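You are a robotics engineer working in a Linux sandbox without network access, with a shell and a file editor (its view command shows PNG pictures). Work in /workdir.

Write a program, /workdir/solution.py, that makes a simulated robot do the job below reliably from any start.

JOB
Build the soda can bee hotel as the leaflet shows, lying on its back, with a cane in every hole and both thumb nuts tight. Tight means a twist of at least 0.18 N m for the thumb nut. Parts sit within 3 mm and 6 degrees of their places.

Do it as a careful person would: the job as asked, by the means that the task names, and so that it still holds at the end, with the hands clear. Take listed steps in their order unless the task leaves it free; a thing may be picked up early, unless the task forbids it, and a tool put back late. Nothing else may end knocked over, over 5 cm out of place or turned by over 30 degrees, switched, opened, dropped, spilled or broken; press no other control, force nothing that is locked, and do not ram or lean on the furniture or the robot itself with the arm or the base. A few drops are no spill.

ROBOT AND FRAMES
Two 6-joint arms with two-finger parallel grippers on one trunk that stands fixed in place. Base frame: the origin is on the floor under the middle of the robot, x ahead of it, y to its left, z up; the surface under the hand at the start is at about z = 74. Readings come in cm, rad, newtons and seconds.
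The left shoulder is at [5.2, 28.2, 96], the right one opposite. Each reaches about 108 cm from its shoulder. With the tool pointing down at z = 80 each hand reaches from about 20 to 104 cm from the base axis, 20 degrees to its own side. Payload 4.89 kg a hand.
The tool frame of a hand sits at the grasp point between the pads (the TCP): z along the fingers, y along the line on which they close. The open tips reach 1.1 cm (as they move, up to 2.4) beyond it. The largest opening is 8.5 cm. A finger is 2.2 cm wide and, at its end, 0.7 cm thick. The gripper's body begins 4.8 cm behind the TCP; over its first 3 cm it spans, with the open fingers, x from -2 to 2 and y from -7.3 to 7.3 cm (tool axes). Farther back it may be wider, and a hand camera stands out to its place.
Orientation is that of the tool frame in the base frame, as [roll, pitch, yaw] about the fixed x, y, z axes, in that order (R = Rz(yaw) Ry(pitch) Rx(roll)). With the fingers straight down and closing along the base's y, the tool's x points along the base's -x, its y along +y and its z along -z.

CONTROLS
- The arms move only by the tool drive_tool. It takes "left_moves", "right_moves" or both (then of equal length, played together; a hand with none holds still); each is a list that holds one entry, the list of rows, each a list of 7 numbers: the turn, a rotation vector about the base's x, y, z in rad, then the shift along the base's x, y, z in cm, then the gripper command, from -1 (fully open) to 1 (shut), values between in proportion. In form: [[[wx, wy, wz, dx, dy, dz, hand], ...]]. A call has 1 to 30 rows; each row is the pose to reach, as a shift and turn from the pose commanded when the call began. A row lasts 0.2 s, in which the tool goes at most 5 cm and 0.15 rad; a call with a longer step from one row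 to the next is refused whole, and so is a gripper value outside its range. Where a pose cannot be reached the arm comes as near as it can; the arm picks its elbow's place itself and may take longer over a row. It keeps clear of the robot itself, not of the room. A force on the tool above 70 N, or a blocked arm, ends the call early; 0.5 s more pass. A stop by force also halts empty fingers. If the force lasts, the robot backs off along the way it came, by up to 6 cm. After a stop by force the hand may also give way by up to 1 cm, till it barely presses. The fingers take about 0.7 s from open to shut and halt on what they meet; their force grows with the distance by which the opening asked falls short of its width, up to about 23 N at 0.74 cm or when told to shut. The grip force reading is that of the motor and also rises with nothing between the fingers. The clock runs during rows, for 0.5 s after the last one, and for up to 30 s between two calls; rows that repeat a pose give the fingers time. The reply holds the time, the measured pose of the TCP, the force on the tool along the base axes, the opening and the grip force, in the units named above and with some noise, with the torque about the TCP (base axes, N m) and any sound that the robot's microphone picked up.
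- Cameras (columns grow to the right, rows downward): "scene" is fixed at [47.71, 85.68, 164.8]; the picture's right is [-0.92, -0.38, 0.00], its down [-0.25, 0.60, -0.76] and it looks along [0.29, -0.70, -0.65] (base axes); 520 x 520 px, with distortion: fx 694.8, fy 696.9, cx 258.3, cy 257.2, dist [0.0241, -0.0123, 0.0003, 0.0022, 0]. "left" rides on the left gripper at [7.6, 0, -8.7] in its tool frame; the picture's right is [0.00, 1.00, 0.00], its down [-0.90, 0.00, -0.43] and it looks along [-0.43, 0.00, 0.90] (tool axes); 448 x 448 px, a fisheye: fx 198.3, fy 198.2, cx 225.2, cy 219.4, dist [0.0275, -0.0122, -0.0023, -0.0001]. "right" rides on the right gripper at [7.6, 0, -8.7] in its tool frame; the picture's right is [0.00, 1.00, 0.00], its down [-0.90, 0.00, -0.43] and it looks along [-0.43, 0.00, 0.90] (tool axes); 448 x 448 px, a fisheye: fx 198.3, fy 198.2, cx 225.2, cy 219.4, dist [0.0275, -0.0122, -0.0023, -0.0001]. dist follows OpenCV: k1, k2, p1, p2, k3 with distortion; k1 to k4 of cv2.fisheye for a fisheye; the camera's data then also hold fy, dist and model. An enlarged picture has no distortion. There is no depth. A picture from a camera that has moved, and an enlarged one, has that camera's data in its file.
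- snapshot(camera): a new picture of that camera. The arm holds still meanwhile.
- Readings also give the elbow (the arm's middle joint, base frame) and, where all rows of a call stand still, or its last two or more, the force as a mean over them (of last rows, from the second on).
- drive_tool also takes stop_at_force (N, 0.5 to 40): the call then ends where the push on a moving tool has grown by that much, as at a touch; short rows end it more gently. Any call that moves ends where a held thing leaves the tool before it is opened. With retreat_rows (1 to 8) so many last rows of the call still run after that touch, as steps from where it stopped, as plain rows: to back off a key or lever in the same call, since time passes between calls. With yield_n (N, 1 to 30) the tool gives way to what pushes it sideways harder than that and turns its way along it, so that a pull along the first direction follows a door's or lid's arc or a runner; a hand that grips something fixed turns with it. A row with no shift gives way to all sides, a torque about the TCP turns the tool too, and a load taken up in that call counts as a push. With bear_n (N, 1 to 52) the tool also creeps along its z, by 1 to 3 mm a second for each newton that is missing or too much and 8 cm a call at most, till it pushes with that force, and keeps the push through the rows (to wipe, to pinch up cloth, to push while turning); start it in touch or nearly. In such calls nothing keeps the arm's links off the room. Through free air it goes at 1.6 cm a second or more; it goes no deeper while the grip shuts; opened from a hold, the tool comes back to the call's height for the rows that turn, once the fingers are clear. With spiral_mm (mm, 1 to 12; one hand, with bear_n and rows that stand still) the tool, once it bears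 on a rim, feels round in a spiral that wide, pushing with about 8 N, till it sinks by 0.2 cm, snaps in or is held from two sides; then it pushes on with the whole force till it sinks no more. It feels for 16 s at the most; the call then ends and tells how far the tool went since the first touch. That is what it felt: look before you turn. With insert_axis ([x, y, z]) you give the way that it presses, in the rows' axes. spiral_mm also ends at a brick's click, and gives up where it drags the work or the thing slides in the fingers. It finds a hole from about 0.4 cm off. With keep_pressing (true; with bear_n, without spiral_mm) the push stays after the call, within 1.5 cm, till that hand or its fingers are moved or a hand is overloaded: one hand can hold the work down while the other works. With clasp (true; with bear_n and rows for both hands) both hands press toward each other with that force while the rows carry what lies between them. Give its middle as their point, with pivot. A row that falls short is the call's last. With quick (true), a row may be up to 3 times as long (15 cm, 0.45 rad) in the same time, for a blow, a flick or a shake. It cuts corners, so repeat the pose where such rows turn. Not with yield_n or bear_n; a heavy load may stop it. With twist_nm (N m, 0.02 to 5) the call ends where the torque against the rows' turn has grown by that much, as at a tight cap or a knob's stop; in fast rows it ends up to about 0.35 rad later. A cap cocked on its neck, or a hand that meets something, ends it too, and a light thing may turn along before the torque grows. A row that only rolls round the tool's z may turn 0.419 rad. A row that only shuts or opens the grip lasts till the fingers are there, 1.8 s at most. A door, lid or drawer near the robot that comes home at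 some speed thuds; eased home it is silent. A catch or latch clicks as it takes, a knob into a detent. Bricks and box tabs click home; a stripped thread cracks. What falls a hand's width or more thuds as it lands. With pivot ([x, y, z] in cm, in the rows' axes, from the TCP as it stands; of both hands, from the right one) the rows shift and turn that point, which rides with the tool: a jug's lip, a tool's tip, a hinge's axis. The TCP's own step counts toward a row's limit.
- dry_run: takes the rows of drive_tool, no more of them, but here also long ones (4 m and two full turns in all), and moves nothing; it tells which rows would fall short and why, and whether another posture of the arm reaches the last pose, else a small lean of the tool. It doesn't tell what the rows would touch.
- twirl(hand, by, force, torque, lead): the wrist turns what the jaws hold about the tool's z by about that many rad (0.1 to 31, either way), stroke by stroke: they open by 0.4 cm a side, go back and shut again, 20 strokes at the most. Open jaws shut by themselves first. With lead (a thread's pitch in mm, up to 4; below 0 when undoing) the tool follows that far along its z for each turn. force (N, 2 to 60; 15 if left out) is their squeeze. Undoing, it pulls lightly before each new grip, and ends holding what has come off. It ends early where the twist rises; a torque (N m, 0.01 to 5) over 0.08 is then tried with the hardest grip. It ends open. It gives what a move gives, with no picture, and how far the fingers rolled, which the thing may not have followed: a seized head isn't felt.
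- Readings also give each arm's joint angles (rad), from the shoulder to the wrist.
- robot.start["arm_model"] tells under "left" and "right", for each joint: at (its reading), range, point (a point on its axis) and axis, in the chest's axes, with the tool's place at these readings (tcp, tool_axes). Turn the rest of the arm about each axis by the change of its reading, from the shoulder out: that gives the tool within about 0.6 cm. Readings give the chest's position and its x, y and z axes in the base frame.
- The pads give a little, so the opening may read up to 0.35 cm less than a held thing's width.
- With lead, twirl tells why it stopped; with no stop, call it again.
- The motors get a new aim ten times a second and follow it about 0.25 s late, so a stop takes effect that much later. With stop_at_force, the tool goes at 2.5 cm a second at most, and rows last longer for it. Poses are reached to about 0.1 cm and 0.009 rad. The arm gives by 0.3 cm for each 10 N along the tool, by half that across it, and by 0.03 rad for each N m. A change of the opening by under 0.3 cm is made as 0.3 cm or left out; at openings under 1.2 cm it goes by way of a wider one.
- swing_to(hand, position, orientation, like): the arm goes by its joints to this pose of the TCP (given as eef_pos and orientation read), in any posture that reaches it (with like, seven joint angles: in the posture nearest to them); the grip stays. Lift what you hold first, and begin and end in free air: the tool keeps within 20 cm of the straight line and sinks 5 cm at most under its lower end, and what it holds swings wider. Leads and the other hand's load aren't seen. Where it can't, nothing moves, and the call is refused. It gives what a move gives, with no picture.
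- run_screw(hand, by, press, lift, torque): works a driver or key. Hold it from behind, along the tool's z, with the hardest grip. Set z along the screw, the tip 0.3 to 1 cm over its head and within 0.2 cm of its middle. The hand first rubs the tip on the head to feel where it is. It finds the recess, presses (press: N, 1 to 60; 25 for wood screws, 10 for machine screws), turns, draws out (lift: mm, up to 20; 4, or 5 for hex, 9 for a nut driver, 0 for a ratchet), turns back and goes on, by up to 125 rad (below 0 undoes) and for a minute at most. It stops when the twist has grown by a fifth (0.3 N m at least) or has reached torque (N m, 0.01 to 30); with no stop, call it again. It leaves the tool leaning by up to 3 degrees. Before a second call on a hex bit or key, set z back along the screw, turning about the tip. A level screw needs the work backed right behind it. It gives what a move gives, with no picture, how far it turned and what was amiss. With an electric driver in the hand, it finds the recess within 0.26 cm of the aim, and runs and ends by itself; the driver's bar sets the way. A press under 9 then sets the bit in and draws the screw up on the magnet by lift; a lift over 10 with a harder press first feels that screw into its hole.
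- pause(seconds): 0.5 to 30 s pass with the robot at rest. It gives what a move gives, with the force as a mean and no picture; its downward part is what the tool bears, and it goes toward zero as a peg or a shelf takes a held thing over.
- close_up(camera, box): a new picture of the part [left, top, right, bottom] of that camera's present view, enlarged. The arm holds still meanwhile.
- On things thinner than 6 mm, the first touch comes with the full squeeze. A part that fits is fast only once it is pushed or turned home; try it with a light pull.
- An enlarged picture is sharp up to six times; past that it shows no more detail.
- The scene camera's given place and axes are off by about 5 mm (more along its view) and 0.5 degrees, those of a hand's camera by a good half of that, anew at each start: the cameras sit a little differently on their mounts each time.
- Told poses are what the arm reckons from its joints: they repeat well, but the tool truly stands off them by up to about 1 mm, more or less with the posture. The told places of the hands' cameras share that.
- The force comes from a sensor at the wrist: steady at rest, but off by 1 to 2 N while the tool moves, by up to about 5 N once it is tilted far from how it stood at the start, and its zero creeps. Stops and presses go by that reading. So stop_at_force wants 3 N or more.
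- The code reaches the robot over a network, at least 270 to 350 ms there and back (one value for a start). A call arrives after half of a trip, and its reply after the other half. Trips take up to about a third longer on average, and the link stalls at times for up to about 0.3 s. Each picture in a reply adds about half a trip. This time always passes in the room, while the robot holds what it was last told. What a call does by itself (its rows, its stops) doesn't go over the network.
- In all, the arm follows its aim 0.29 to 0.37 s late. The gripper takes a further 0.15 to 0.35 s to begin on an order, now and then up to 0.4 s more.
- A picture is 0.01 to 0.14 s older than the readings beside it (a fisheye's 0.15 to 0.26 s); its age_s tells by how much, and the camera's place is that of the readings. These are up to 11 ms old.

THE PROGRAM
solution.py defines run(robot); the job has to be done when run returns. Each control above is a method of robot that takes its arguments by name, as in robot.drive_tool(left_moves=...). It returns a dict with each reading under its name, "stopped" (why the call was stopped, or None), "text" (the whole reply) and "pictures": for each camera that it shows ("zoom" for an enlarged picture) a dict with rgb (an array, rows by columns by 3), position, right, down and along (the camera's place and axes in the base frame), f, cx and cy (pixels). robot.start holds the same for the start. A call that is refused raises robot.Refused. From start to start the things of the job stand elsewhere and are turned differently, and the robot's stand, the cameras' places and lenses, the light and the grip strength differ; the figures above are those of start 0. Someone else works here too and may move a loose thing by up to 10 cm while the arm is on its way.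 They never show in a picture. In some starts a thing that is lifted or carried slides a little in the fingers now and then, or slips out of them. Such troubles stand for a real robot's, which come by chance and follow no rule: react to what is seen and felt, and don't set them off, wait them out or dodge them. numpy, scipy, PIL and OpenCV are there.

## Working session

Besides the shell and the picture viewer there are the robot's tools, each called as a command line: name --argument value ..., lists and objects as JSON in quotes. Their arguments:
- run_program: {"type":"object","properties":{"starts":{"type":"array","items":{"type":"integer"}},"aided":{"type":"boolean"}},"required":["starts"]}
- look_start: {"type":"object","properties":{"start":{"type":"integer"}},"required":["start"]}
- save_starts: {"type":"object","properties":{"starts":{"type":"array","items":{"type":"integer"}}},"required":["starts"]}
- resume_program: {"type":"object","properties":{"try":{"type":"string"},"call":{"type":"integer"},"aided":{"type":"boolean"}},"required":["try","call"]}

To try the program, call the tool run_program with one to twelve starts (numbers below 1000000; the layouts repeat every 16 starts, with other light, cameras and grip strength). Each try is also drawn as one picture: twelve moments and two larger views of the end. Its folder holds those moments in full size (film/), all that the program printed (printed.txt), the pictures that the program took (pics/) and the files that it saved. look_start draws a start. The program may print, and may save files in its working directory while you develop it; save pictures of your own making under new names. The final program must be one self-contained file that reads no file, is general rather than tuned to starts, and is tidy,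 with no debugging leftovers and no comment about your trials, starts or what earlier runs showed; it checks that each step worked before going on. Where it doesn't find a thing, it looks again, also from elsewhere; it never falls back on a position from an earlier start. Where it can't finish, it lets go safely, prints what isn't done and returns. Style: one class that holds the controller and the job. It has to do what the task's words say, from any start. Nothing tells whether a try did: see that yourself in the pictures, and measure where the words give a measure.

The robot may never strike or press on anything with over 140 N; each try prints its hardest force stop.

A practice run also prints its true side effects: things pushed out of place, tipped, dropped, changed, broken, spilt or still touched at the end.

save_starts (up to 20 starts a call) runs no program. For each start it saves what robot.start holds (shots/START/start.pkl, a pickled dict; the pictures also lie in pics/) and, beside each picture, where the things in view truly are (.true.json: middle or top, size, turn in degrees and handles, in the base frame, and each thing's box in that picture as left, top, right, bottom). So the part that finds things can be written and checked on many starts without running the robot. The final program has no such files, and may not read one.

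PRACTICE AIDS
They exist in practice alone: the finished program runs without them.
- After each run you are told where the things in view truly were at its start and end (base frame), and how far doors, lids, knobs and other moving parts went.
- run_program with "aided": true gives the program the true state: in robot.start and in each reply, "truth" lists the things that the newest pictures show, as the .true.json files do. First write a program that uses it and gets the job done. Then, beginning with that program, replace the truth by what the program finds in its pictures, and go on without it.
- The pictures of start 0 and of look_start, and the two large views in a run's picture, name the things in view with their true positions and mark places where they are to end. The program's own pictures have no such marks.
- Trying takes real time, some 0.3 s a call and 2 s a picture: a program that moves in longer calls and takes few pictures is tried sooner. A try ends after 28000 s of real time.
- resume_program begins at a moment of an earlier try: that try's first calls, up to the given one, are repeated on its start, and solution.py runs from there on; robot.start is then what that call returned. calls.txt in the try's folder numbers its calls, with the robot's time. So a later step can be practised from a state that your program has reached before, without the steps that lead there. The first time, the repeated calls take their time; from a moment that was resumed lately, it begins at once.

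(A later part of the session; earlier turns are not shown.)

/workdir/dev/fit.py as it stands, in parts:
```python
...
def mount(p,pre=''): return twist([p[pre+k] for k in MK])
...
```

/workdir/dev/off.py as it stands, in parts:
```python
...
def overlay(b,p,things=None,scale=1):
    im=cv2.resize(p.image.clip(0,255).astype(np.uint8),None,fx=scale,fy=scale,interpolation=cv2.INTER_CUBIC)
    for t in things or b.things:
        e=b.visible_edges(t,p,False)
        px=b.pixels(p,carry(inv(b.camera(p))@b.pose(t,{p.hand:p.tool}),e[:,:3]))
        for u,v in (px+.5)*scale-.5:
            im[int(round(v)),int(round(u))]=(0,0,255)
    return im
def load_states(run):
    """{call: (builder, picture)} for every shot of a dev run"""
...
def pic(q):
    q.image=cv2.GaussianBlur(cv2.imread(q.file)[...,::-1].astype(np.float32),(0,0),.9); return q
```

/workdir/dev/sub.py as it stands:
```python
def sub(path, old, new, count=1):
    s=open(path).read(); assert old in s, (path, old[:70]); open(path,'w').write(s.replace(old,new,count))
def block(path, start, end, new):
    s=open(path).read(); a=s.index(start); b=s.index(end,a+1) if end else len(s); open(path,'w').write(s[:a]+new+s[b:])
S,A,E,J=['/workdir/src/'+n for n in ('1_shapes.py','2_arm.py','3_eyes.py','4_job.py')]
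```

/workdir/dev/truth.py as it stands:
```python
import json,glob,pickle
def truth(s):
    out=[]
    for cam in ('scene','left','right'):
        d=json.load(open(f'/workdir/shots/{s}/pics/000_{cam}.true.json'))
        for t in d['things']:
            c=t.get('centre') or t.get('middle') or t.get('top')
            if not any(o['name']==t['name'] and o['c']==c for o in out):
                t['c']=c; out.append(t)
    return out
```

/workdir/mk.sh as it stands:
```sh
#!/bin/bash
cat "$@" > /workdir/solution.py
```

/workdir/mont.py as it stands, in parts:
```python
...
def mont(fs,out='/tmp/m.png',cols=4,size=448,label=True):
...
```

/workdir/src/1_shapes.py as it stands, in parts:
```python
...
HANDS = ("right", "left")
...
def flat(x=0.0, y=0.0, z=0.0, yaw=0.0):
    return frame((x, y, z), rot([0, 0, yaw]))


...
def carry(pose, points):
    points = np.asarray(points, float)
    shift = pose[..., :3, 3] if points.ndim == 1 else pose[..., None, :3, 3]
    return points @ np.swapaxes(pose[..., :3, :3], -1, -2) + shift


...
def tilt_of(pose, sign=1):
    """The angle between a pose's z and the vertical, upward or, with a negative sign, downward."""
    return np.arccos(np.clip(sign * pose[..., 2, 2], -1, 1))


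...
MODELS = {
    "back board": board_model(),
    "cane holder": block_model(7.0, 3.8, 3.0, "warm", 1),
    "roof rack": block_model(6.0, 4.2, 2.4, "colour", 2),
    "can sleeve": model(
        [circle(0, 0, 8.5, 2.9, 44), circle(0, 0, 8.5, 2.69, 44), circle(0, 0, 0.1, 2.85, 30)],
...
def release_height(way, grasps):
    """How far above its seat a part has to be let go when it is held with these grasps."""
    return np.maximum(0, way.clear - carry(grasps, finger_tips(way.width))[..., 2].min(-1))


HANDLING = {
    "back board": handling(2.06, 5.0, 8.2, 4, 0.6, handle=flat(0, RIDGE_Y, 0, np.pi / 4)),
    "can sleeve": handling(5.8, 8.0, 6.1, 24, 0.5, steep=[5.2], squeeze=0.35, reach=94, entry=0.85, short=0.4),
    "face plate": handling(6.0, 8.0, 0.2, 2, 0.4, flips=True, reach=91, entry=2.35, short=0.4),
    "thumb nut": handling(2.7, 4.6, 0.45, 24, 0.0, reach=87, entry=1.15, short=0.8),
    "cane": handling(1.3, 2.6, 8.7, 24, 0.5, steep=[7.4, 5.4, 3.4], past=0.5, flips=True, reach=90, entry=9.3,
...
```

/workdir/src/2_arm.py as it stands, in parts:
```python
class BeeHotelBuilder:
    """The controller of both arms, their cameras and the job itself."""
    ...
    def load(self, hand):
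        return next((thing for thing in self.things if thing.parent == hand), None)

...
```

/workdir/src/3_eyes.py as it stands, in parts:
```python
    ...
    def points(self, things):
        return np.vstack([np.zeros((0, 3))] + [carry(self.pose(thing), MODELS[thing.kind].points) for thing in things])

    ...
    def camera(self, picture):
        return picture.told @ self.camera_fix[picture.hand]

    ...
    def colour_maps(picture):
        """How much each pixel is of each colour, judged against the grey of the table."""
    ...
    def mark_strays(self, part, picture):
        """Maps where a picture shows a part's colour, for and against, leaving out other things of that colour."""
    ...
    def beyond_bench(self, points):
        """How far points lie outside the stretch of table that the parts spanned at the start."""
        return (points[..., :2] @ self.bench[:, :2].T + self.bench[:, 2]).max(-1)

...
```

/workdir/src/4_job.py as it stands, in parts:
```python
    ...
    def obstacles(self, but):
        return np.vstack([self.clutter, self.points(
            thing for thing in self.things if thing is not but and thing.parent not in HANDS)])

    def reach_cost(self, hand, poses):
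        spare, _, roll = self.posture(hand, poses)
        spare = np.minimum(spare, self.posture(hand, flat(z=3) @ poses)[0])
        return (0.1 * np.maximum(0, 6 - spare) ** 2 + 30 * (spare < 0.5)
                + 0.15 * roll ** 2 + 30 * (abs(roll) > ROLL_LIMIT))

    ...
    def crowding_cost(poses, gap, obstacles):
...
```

```bash
cd /workdir && awk '/c314 .*find_again/{on=1} on{print} /c400/{on=0}' runs/025_start11/log.txt | grep -E "tighten|fit thumb nut|jaws" | cut -c1-150 | head -40; cat mont.py | head -30
```

```text
 698.4 c317    fit thumb nut  0.82 d[-0.03 0.10 0.06] r[-0.3 -0.3 0.0]  p 316
 704.9 c319    fit thumb nut  0.81 d[-0.01 -0.04 -0.06] r[-0.2 0.0 -0.0]  p 318
 709.5 c321    jaws 1.5 l at[69.27 -1.88 76.54] F[0.5 0.1 0.9] Mz0.02 gap2.61 q6 -0.10 f34.3
 711.7 c323   fit thumb nut held 0.68 d[0.06 0.02 -0.03] r[0.1 -0.2 0.0] err[0.08 -0.03 -0.42] tilt179 p 322
 711.7 c323   fit thumb nut held 0.73 d[0.16 -0.04 -0.18] r[-0.7 -1.1 0.0] err[0.17 -0.09 -0.56] tilt179 p 322
 715.7 c326    fit thumb nut held 0.69 d[0.07 0.03 -0.05] r[-0.0 -0.1 0.0] err[0.06 0.08 -0.48] tilt179 p 324 325
 715.7 c326    fit thumb nut held 0.73 d[0.18 -0.00 -0.21] r[-0.3 -1.4 0.0] err[0.18 0.05 -0.63] tilt179 p 324 325
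 718.6 c329    fit thumb nut held 0.72 d[0.07 0.03 -0.06] r[0.1 -0.2 0.0] err[0.09 0.06 -0.52] tilt179 p 327 328
 718.6 c329    fit thumb nut held 0.74 d[0.18 0.01 -0.21] r[-0.4 -1.3 0.0] err[0.20 0.03 -0.67] tilt179 p 327 328
 721.5 c332    fit thumb nut held 0.72 d[0.07 0.04 -0.05] r[0.0 -0.1 0.0] err[0.14 0.02 -0.44] tilt179 p 330 331
 721.5 c332    fit thumb nut held 0.72 d[0.15 0.01 -0.16] r[-0.2 -0.9 0.0] err[0.22 -0.01 -0.55] tilt179 p 330 331
 729.6 c336    fit thumb nut held 0.72 d[0.05 0.03 -0.03] r[0.1 -0.0 -0.0] err[0.06 0.01 -0.51] tilt179 p 335
 729.6 c336    fit thumb nut held 0.73 d[0.17 0.01 -0.20] r[-0.3 -1.3 0.0] err[0.19 -0.01 -0.68] tilt179 p 335
 779.2 c343    jaws 3.9 l at[81.04 3.90 87.67] F[0.9 -0.1 0.4] Mz0.00 gap3.94 q6 2.69 f0.0
 780.7 c346    fit thumb nut  0.74 d[-0.03 -0.01 -0.54] r[-1.1 -1.5 0.0] err[0.06 0.07 -0.46] tilt180 p 344 345
 785.4 c348    jaws 1.5 l at[81.12 3.95 88.66] F[0.2 0.0 1.0] Mz0.00 gap1.52 q6 2.81 f0.6
 799.0 c356    tighten push 11.6 torque 0.08 slid False
 802.8 c360    fit thumb nut  0.76 d[0.00 0.03 0.08] r[-0.4 0.8 0.0] err[0.13 -0.03 -0.36] tilt180 p 358 359
 807.5 c362    jaws 1.5 l at[81.11 3.88 88.67] F[1.1 -0.5 1.3] Mz-0.02 gap1.48 q6 2.80 f0.0
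 820.2 c371    tighten push 11.6 torque 0.09 slid False
 824.3 c375    fit thumb nut  0.77 d[0.03 0.04 -0.06] r[0.1 1.0 0.0] err[0.03 0.08 -0.42] tilt180 p 373 374
 829.0 c377    jaws 1.5 l at[81.22 3.86 88.67] F[-0.8 -1.3 6.9] Mz0.01 gap1.48 q6 2.80 f0.0
 835.4 c381    tighten push 11.6 torque 0.01 slid False
 838.9 c385    fit thumb nut  0.76 d[0.00 0.04 0.05] r[-0.5 0.7 0.0] err[0.07 0.06 -0.38] tilt180 p 383 384
 843.2 c387    jaws 1.5 l at[81.30 3.86 88.66] F[0.3 -0.7 4.5] Mz-0.01 gap1.52 q6 2.80 f1.0
 854.7 c392    tighten push 11.6 torque 0.05 slid False
 859.4 c396    fit thumb nut  0.74 d[0.03 0.03 -0.05] r[-0.2 1.0 -0.0] err[0.08 0.05 -0.42] tilt180 p 394 395
 863.6 c398    jaws 1.5 l at[81.26 3.88 88.67] F[0.2 0.0 4.6] Mz-0.01 gap1.48 q6 2.80 f0.6
import sys
from PIL import Image, ImageDraw
def mont(fs,out='/tmp/m.png',cols=4,size=448,label=True):
    rows=(len(fs)+cols-1)//cols
    im=Image.new('RGB',(size*min(cols,len(fs)),size*rows))
    for i,f in enumerate(fs):
        a=Image.open(f).convert('RGB') if isinstance(f,str) else Image.fromarray(f)
        if a.size!=(size,size): a=a.resize((size,int(size*a.size[1]/a.size[0])),Image.LANCZOS)
        if label and isinstance(f,str): ImageDraw.Draw(a).text((3,3),f.split('/')[-1],fill=(255,0,255))
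        im.paste(a,(size*(i%cols),size*(i//cols)))
    im.save(out)
if __name__=='__main__':
    a=sys.argv[1:]; cols=4; size=448
    while a[0].startswith('-'):
        if a[0]=='-c': cols=int(a[1])
        if a[0]=='-s': size=int(a[1])
        a=a[2:]
    mont(a,cols=cols,size=size)
```

```bash
cd /workdir && grep -E "jaws 1.5|fit thumb nut  " runs/025_start4/log.txt | tail -8 | cut -c1-150; awk '/c343 /{on=1} on{print} /c349/{on=0}' runs/025_start11/log.txt | head -12 | cut -c1-170; grep -n "^34[6-8]" runs/025_start11/calls.txt | cut -c1-250; python3 - <<'EOF'
exec(open('/workdir/dev/off.py').read())
print(HANDLING['thumb nut'].grasps[0,0])
st=load_states('/workdir/runs/025_start11')
ims=[overlay(st[k][0],pic(st[k][1]),[t for t in st[k][0].things if t.kind=='thumb nut']) for k in (316,322,345)]
st=load_states('/workdir/runs/025_start5'); ims+=[overlay(st[k][0],pic(st[k][1])) for k in (126,357)]
st=load_states('/workdir/runs/025_start14'); ims+=[overlay(st[k][0],pic(st[k][1])) for k in (336,)]
st=load_states('/workdir/runs/025_start8'); ims+=[overlay(st[k][0],pic(st[k][1])) for k in (365,)]
st=load_states('/workdir/runs/025_start6'); ims+=[overlay(st[k][0],pic(st[k][1])) for k in (276,)]
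mont.mont(ims,cols=4,size=448)
EOF
```

```text
 641.4 c284    jaws 1.5 r at[80.91 -10.03 88.39] F[-0.4 0.9 1.8] Mz-0.02 gap2.60 q6 -2.80 f31.4
 656.4 c289    fit thumb nut  0.89 d[0.00 -0.01 -0.09] r[0.1 0.5 -0.0] err[-0.01 -0.16 -0.07] tilt0 p 287 288
 660.4 c291    jaws 1.5 r at[80.85 -10.10 88.36] F[0.2 2.2 1.4] Mz-0.02 gap2.75 q6 -2.81 f31.2
 674.1 c299   fit thumb nut  0.87 d[0.04 0.01 -0.05] r[-0.6 -0.5 -0.0] err[0.01 -0.12 -0.07] tilt0 p 297 298
 736.4 c337   fit thumb nut  0.90 d[0.02 -0.02 -0.01] r[-0.0 -0.0 0.0] err[-0.07 -0.04 -0.17] tilt0 p 325 326 328
 870.5 c406   fit thumb nut  0.87 d[-0.04 0.02 0.02] r[-0.0 -0.0 0.0] err[-0.11 -0.02 -0.15] tilt0 p 394 395 397
 936.0 c433   fit thumb nut  0.85 d[0.01 0.01 0.03] r[-0.0 -0.0 0.0] err[-0.10 -0.02 -0.12] tilt0 p 421 422 424
 982.2 c453   fit thumb nut  0.86 d[0.01 -0.00 -0.04] r[-0.0 -0.0 0.0] err[-0.09 -0.02 -0.16] tilt0 p 441 442 444
 779.2 c343    jaws 3.9 l at[81.04 3.90 87.67] F[0.9 -0.1 0.4] Mz0.00 gap3.94 q6 2.69 f0.0
 780.7 c344    roll 0.11 l at[80.97 3.94 88.25] F[0.7 0.1 0.6] Mz-0.01 gap3.94 q6 2.81 
 780.7 c346    fit back board  0.94 d[0.15 -0.00 -0.01] r[0.0 0.0 -1.5] err[0.11 0.10 -0.04] tilt0 p 344 345
 780.7 c346    fit thumb nut  0.74 d[-0.03 -0.01 -0.54] r[-1.1 -1.5 0.0] err[0.06 0.07 -0.46] tilt180 p 344 345
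 785.4 c348    jaws 1.5 l at[81.12 3.95 88.66] F[0.2 0.0 1.0] Mz0.00 gap1.52 q6 2.81 f0.6
 786.7 c349    roll -5.01 l at[81.11 3.91 88.66] F[0.7 -0.1 1.7] Mz0.00 gap1.52 q6 2.58 stopped in row 3 (left hand): the torque
346:346 781.5 s close_up
347:347 783.2 s drive_tool
348:348 785.4 s drive_tool
[[-1.          0.          0.          0.        ]
 [ 0.          1.          0.          0.        ]
 [ 0.          0.         -1.          2.90044246]
 [ 0.          0.          0.          1.        ]]
```

View /tmp/m.png

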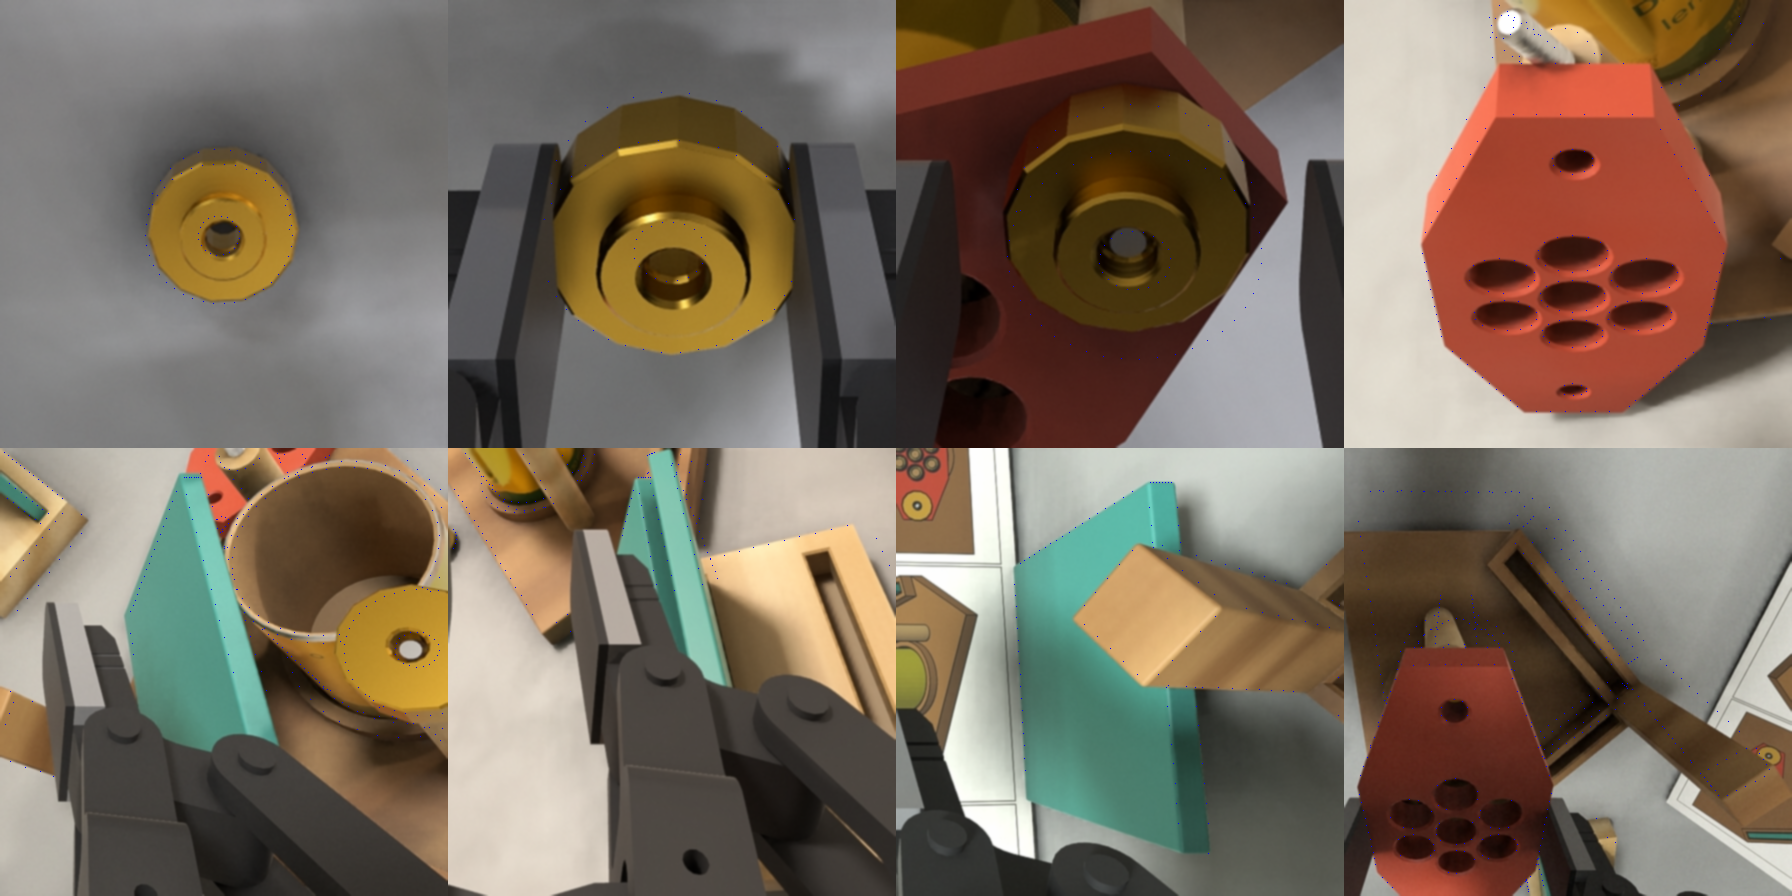

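```bash
cd /workdir && cat > dev/t_plan.py <<'EOF'
exec(open('/workdir/dev/off.py').read())
np.set_printoptions(precision=1,suppress=True,linewidth=200)
for f in sys.argv[1:]:
    d=pickle.load(open('/workdir/runs/'+f,'rb')); b=BeeHotelBuilder.__new__(BeeHotelBuilder); b.__dict__.update(d['state'])
    step=[s for s in b.steps if not s.done][0]; part=step.part; seat=b.pose(step.on)@step.seat
    way,pose=HANDLING[part.kind],b.pose(part); obstacles=b.obstacles(part); grasps=way.all_grasps
    leans,release=-np.arcsin(grasps[...,2,0]),release_height(way,grasps); places=seat@grasps
    eye=carry(grasps,b.mount['right'][:3,3])[...,2]
    print(f,part.kind,pose[:3,:3].round(2).tolist()); print('lean ',leans[:,0]); print('eye  ',eye[:,0])
    print('place crowd',b.crowding_cost(places,way.width+1,obstacles).T)
    for h in HANDS: print('place reach',h,b.reach_cost(h,places).T)
    for flip in (np.eye(4),MODELS[part.kind].flip):
        picks=pose@flip@grasps
        print('tilt',tilt_of(picks,-1).T); print('crowd',np.max([b.crowding_cost(flat(z=z)@picks,way.opening,obstacles) for z in (0,3,6)],0).T)
        for h in HANDS: print('reach',h,b.reach_cost(h,picks).T)
EOF
python3 dev/t_plan.py 025_start14/at334.pkl | cut -c1-170
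```

```text
025_start14/at334.pkl roof board [[-0.42, 0.91, 0.03], [-0.01, 0.03, -1.0], [-0.91, -0.42, -0.0]]
lean  [-0.5 -0.4 -0.3 -0.2 -0.1 -0.   0.1  0.2  0.3  0.4  0.5  0.6  0.8  1.   1.2 -0.6 -0.8 -1.  -1.2]
eye   [21.2 20.9 20.4 19.9 19.2 18.3 17.6 16.8 15.9 14.9 13.9 12.1  9.7  7.2  4.6 20.7 20.6 20.  18.8]
place crowd [[ 0.   0.   0.   0.   0.   0.   0.   0.   0.3  1.1  4.9 16.5 18.1 18.3 16.6 10.5 11.9 12.  44.5]
 [ 4.9  1.1  0.3  0.   0.   0.   0.   0.   0.   0.   0.  10.5 30.  29.2 44.5 16.5 18.1 18.3 16.6]]
place reach right [[ 42.7  38.7  35.4   2.9   1.2   0.3   0.1   0.1   0.1   0.1   0.1   0.1   0.1   0.1   0.   50.8  63.2  77.5  92.6]
 [  0.9   0.9   0.9   0.9   0.9   1.1   2.1   3.8  36.3  39.6  43.7  51.8  64.3  78.7 123.9   0.9   0.9   1.    1.1]]
place reach left [[ 41.   36.1   2.6   0.5   0.    0.    0.    0.    0.    0.    0.    0.    0.    0.    0.   51.5  68.   86.2 104.4]
 [ 31.4  31.4  31.4  31.4  31.4  31.5  31.5  32.   34.   67.5  72.4  83.   99.4 117.7 135.9  31.4  31.5  31.5  31.5]]
tilt [[2.  1.9 1.8 1.8 1.7 1.6 1.5 1.4 1.3 1.2 1.1 1.  0.9 0.7 0.6 2.1 2.3 2.4 2.6]
 [1.1 1.2 1.3 1.4 1.5 1.6 1.7 1.8 1.8 1.9 2.  2.1 2.3 2.4 2.6 1.  0.9 0.7 0.6]]
crowd [[99.  99.  99.  99.  99.  99.  99.  99.  99.  12.9 13.3 13.3 13.2 12.9 12.1 99.  99.  99.  99. ]
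 [99.  99.  99.  99.  99.  99.  99.  99.  99.  99.  99.  99.  99.  99.  99.  13.3 13.2 12.9 12.1]]
reach right [[36.2 35.6 34.4  2.3  0.3  0.   0.1  0.1  0.2  0.2  0.2  0.3  0.3  0.3  0.7 36.4 37.1 38.2 39.7]
 [ 0.5  0.6  0.7  0.7  0.9  1.1 31.8  3.4 35.2 36.2 36.7 36.8 37.4 38.3 39.8  0.5  0.5  0.4  0.8]]
reach left [[206.  203.7 199.8 194.7 188.8 182.5 177.3 171.7 166.  160.3 154.1 148.7 134.6 118.9 102.3 201.5 196.6 183.5 164.7]
 [154.9 161.1 166.9 172.7 178.3 183.6 190.  225.9 231.1 235.2 237.4 232.8 197.6 184.4 165.5 149.4 135.2 119.5 102.8]]
tilt [[2.  1.9 1.8 1.7 1.7 1.6 1.5 1.4 1.3 1.2 1.1 1.  0.9 0.7 0.6 2.1 2.3 2.4 2.6]
 [1.1 1.2 1.3 1.4 1.5 1.6 1.7 1.7 1.8 1.9 2.  2.1 2.3 2.4 2.6 1.  0.9 0.7 0.6]]
crowd [[99.  99.  99.  99.  99.  99.  99.  99.  29.9 41.4 45.1 15.9 14.  13.  11.6 99.  99.  99.  99. ]
 [99.  99.  99.  99.  99.  99.  99.  99.  99.  99.  99.  99.  99.  99.  99.  23.4 25.6 16.3 11.6]]
reach right [[71.2 69.2 65.3 60.1 54.8 50.3 47.2 45.  43.5 42.5 41.7 42.  40.6 39.  37.1 69.9 67.5 62.6 57.1]
 [42.2 43.1 44.2 45.8 48.1 51.4 86.1 91.6 96.6 70.3 72.2 70.7 68.  63.  57.4 42.4 41.  39.3 37.3]]
reach left [[48.1 46.2 44.5 42.5 39.8 36.  32.5  1.1  0.9  0.8  0.7  0.7  2.2 36.3 43.1 51.3 57.6 66.5 78.2]
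 [ 0.1  0.1  0.1  0.   1.  34.9 39.  41.9 44.  45.8 47.7 50.9 57.2 66.1 77.8  0.2  1.8 35.9 42.7]]
```

```bash
cd /workdir && cat > /tmp/e.py <<'EOF'
exec(open('/workdir/dev/sub.py').read())
block(E,'    def mark_strays(','    def beyond_bench(','''    def mark_strays(self, part, picture):
        """Maps how much a picture speaks for a part by its colour, leaving out other things of that colour."""
        tint, explained = MODELS[part.kind].tint, np.zeros(picture.image.shape[:2], np.uint8)
        for thing in sorted(self.things, key=lambda thing: self.points([thing])[:, 2].max()):
            if thing is not part and MODELS[thing.kind].tint:
                pixels = self.pixels(picture, carry(inv(self.camera(picture)), self.points([thing])))
                cv2.fillConvexPoly(explained, cv2.convexHull(np.int32(pixels)), int(MODELS[thing.kind].tint == tint))
        stray = np.where(cv2.dilate(explained, np.ones((5, 5))), -0.05, self.colour_maps(picture)[tint] - 0.35)
        picture.colours["stray"] = cv2.GaussianBlur(np.float32(stray), (0, 0), 1.5)

''')
EOF
python3 /tmp/e.py && OMP_NUM_THREADS=1 timeout 570 python3 dev/t_lost.py 025_start6 025_start7 025_start4 025_start9 | awk '/^0/{print; n=0} /^    /{if(/\*/||n==0)print; n++}'
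```

```text
025_start6 c54 can sleeve true [80.5, 0.2, 79.7] tilt 0 (5s)
      [80.   0.3 78.4] tilt 164 -> [80.1  0.2 78.7] tilt 160 0.54
025_start6 c89 face plate true [75.3, -15.9, 74.6] tilt 0 (5s)
    * [ 74.9 -15.9  75. ] tilt 170 -> [ 75.1 -15.8  74.6] tilt 179 0.99
025_start6 c127 face plate true [80.4, 0.1, 86.3] tilt 9 (4s)
    * [80.8 -0.3 85.3] tilt 28 -> [80.5  0.1 85.9] tilt 24 0.60
025_start6 c300 thumb nut true [77.9, 2.6, 85.9] tilt 1 (4s)
    * [78.1  3.  85.5] tilt 136 -> [77.8  2.6 86.1] tilt 177 0.90
    * [78.1  3.1 85.5] tilt 135 -> [77.8  2.5 86.1] tilt 179 0.90
025_start6 c336 thumb nut true [80.4, 4.9, 86.5] tilt 0 (4s)
    * [80.4  4.9 86.7] tilt 34 -> [80.3  4.8 86.8] tilt 1 0.90
    * [80.4  4.9 86.6] tilt 150 -> [80.3  4.8 86.9] tilt 155 0.73
    * [80.4  4.9 86.6] tilt 39 -> [80.3  4.8 86.7] tilt 1 0.90
025_start6 c452 roof board true [42.0, 50.0, 0.4] tilt 90 (4s)
      [109.6 -18.8  83.7] tilt 97 -> [109.6 -18.8  83.7] tilt 97 0.00
025_start6 c611 roof board true [88.8, -9.9, 74.4] tilt 90 (4s)
    * [ 88.9 -10.3  74.9] tilt 82 -> [88.5 -9.8 74.6] tilt 90 0.96
025_start6 c631 roof board true [88.8, -9.9, 74.4] tilt 90 (4s)
    * [ 88.6 -10.   74.9] tilt 94 -> [88.5 -9.8 74.6] tilt 90 0.98
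025_start6 c651 roof board true [88.8, -9.9, 74.4] tilt 90 (4s)
    * [88.5 -9.9 75.1] tilt 94 -> [88.5 -9.8 74.5] tilt 90 0.96
025_start7 c52 can sleeve true [66.3, 10.0, 78.2] tilt 0 (4s)
      [101.7  -5.   78.9] tilt 140 -> [101.3  -4.5  77.9] tilt 141 0.74
025_start7 c116 face plate true [73.9, -16.2, 74.6] tilt 0 (5s)
    * [ 73.7 -16.5  75.2] tilt 167 -> [ 74.  -16.3  74.5] tilt 174 0.84
    * [ 73.9 -16.   74.9] tilt 13 -> [ 74.  -16.4  74.5] tilt 3 0.83
    * [ 73.4 -16.   75.8] tilt 162 -> [ 74.  -16.3  74.6] tilt 174 0.84
025_start7 c153 face plate true [73.9, -16.2, 74.6] tilt 0 (5s)
    * [ 73.7 -16.4  75.1] tilt 167 -> [ 74.  -16.3  74.5] tilt 174 0.81
    * [ 74.  -16.2  75.1] tilt 169 -> [ 74.  -16.3  74.5] tilt 174 0.82
    * [ 73.5 -16.   75.8] tilt 160 -> [ 73.9 -16.3  74.9] tilt 169 0.65
025_start7 c224 thumb nut true [73.5, -3.8, 85.9] tilt 0 (5s)
    * [73.6 -3.9 86.1] tilt 161 -> [73.7 -3.9 86. ] tilt 165 0.77
    * [73.6 -3.9 86.1] tilt 161 -> [73.7 -3.9 86. ] tilt 165 0.80
    * [73.8 -3.9 86.2] tilt 15 -> [73.7 -3.9 86. ] tilt 14 0.75
025_start7 c546 roof board true [83.2, 2.5, 79.4] tilt 0 (5s)
      [84.   2.6 79. ] tilt 91 -> [83.6  2.6 78.6] tilt 92 0.60
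    * [83.4  3.  79.7] tilt 174 -> [83.4  2.5 79. ] tilt 180 0.92
    * [83.7  2.7 79.8] tilt 175 -> [83.4  2.5 79. ] tilt 180 0.92
025_start7 c624 roof board true [89.2, -11.6, 76.2] tilt 110 (5s)
    * [ 89.6 -12.1  75.7] tilt 91 -> [ 89.2 -12.   76.3] tilt 92 0.60
025_start7 c651 roof board true [89.2, -11.6, 76.2] tilt 110 (5s)
      [ 89.8 -12.1  75.3] tilt 92 -> [ 89.6 -12.2  75.5] tilt 94 0.53
025_start7 c685 roof board true [89.2, -11.6, 76.2] tilt 110 (5s)
    * [ 89.4 -12.4  75.7] tilt 92 -> [ 89.5 -12.   76.1] tilt 92 0.49
025_start4 c45 can sleeve true [71.5, 7.2, 78.2] tilt 0 (5s)
      [102.2  -3.2  78.8] tilt 137 -> [102.   -3.2  78.5] tilt 137 0.93
025_start4 c103 face plate true [74.8, -19.3, 74.6] tilt 0 (5s)
    * [ 74.4 -19.   74.9] tilt 5 -> [ 74.8 -19.4  74.5] tilt 1 0.99
    * [ 74.2 -19.   75.2] tilt 5 -> [ 74.8 -19.4  74.5] tilt 0 0.99
    * [ 73.9 -18.6  75.8] tilt 14 -> [ 74.8 -19.4  74.5] tilt 0 1.00
025_start4 c140 face plate true [75.3, -15.8, 75.5] tilt 16 (5s)
    * [ 75.3 -15.8  74.9] tilt 175 -> [ 75.3 -15.9  75. ] tilt 175 0.76
    * [ 75.  -15.6  75.6] tilt 6 -> [ 75.3 -15.9  75.4] tilt 17 0.97
025_start4 c201 thumb nut true [67.3, 0.9, 74.7] tilt 0 (5s)
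    * [67.3  0.8 74.7] tilt 171 -> [67.3  0.8 74.7] tilt 176 0.91
025_start4 c236 thumb nut true [79.7, -9.1, 86.1] tilt 21 (5s)
    * [79.6 -9.2 86.3] tilt 144 -> [79.7 -9.2 86.2] tilt 152 0.93
025_start4 c325 roof board true [89.4, -26.1, 79.9] tilt 0 (5s)
      [ 90.1 -27.1  79.7] tilt 87 -> [ 90.  -26.6  79.6] tilt 89 0.81
025_start4 c394 roof board true [84.6, -12.9, 77.3] tilt 75 (5s)
      [ 85.9 -13.3  75.5] tilt 87 -> [ 85.2 -13.1  76.5] tilt 90 0.66
025_start4 c421 roof board true [84.6, -12.9, 77.3] tilt 75 (5s)
      [ 85.8 -13.2  75.6] tilt 89 -> [ 85.3 -13.3  76.5] tilt 90 0.62
025_start4 c441 roof board true [84.6, -12.9, 77.3] tilt 75 (5s)
      [ 86.  -13.2  75.3] tilt 86 -> [ 85.4 -13.   76.4] tilt 87 0.74
025_start9 c45 can sleeve true [68.0, -19.8, 78.2] tilt 0 (5s)
    * [ 67.8 -18.8  78.2] tilt 175 -> [ 68.  -19.6  78. ] tilt 179 0.79
025_start9 c107 face plate true [80.6, -14.8, 74.6] tilt 0 (5s)
    * [ 80.6 -14.7  74.8] tilt 175 -> [ 80.5 -14.7  74.6] tilt 180 0.92
    * [ 79.8 -14.4  76.7] tilt 11 -> [ 80.5 -14.6  74.6] tilt 1 0.98
    * [ 80.1 -14.8  75.7] tilt 3 -> [ 80.5 -14.6  74.6] tilt 0 0.99
025_start9 c142 face plate true [80.5, -14.6, 74.6] tilt 0 (5s)
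    * [ 80.5 -14.5  74.9] tilt 174 -> [ 80.5 -14.5  74.6] tilt 180 0.90
    * [ 80.3 -14.3  75.6] tilt 171 -> [ 80.5 -14.5  74.6] tilt 180 0.90
025_start9 c198 thumb nut true [71.5, -9.0, 86.1] tilt 23 (5s)
    * [71.4 -8.9 86.3] tilt 159 -> [71.5 -8.9 86.3] tilt 160 0.74
    * [71.6 -9.  86. ] tilt 164 -> [71.5 -8.9 86.2] tilt 167 0.72
    * [71.6 -9.  86.3] tilt 157 -> [71.5 -8.9 86.2] tilt 158 0.71multiprocessing.pool.RemoteTraceback: 
"""
Traceback (most recent call last):
  File "/workdir/dev/t_lost.py", line 30, in one
    o=max(T,key=lambda o:min(norm(k-o['centre']) for k in known))
ValueError: max() iterable argument is empty
"""

The above exception was the direct cause of the following exception:

Traceback (most recent call last):
  File "/workdir/dev/t_lost.py", line 39, in <module>
    for s in Pool(2).imap(one,jobs): print(s,flush=True)
             ~~~~~~~~~~~~^^^^^^^^^^
ValueError: max() iterable argument is empty
```

```bash
cd /workdir && ./mk.sh src/*.py && python3 -m py_compile solution.py && awk 'length>120{print FILENAME": "FNR": "length}' solution.py; python3 - <<'EOF'
import ast,builtins,re
src=open('/workdir/solution.py').read(); t=ast.parse(src)
names={n.id for n in ast.walk(t) if isinstance(n,ast.Name) and isinstance(n.ctx,ast.Load)}
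defs={n.id for n in ast.walk(t) if isinstance(n,ast.Name) and isinstance(n.ctx,ast.Store)}|{n.name for n in ast.walk(t) if isinstance(n,(ast.FunctionDef,ast.ClassDef))}|{n.arg for n in ast.walk(t) if isinstance(n,ast.arg)}|{a.asname or a.name for n in ast.walk(t) if isinstance(n,(ast.Import,ast.ImportFrom)) for a in n.names}|{n.name for n in ast.walk(t) if isinstance(n,ast.ExceptHandler)}
print('undefined',names-defs-set(dir(builtins)))
attrs={n.attr for n in ast.walk(t) if isinstance(n,ast.Attribute)}
print('unused',[n.name for n in ast.walk(t) if isinstance(n,ast.FunctionDef) and n.name not in names|attrs], [d for d in defs-names-attrs])
meth={n.name for c in t.body if isinstance(c,ast.ClassDef) for n in c.body if isinstance(n,ast.FunctionDef)}
print('self?',{n.attr for n in ast.walk(t) if isinstance(n,ast.Attribute) and isinstance(n.value,ast.Name) and n.value.id=='self'}-meth)
EOF
cp -r src bak/src_026
```

```text
undefined set()
unused ['run', '__init__'] ['run', '_', '__init__']
self? {'mount', 'bench', 'reading', 'CELLS', 'CORNER', 'clutter', 'camera_fix', 'robot', 'grip', 'CELL', 'lens', 'arms', 'steps', 'board', 'things'}
```

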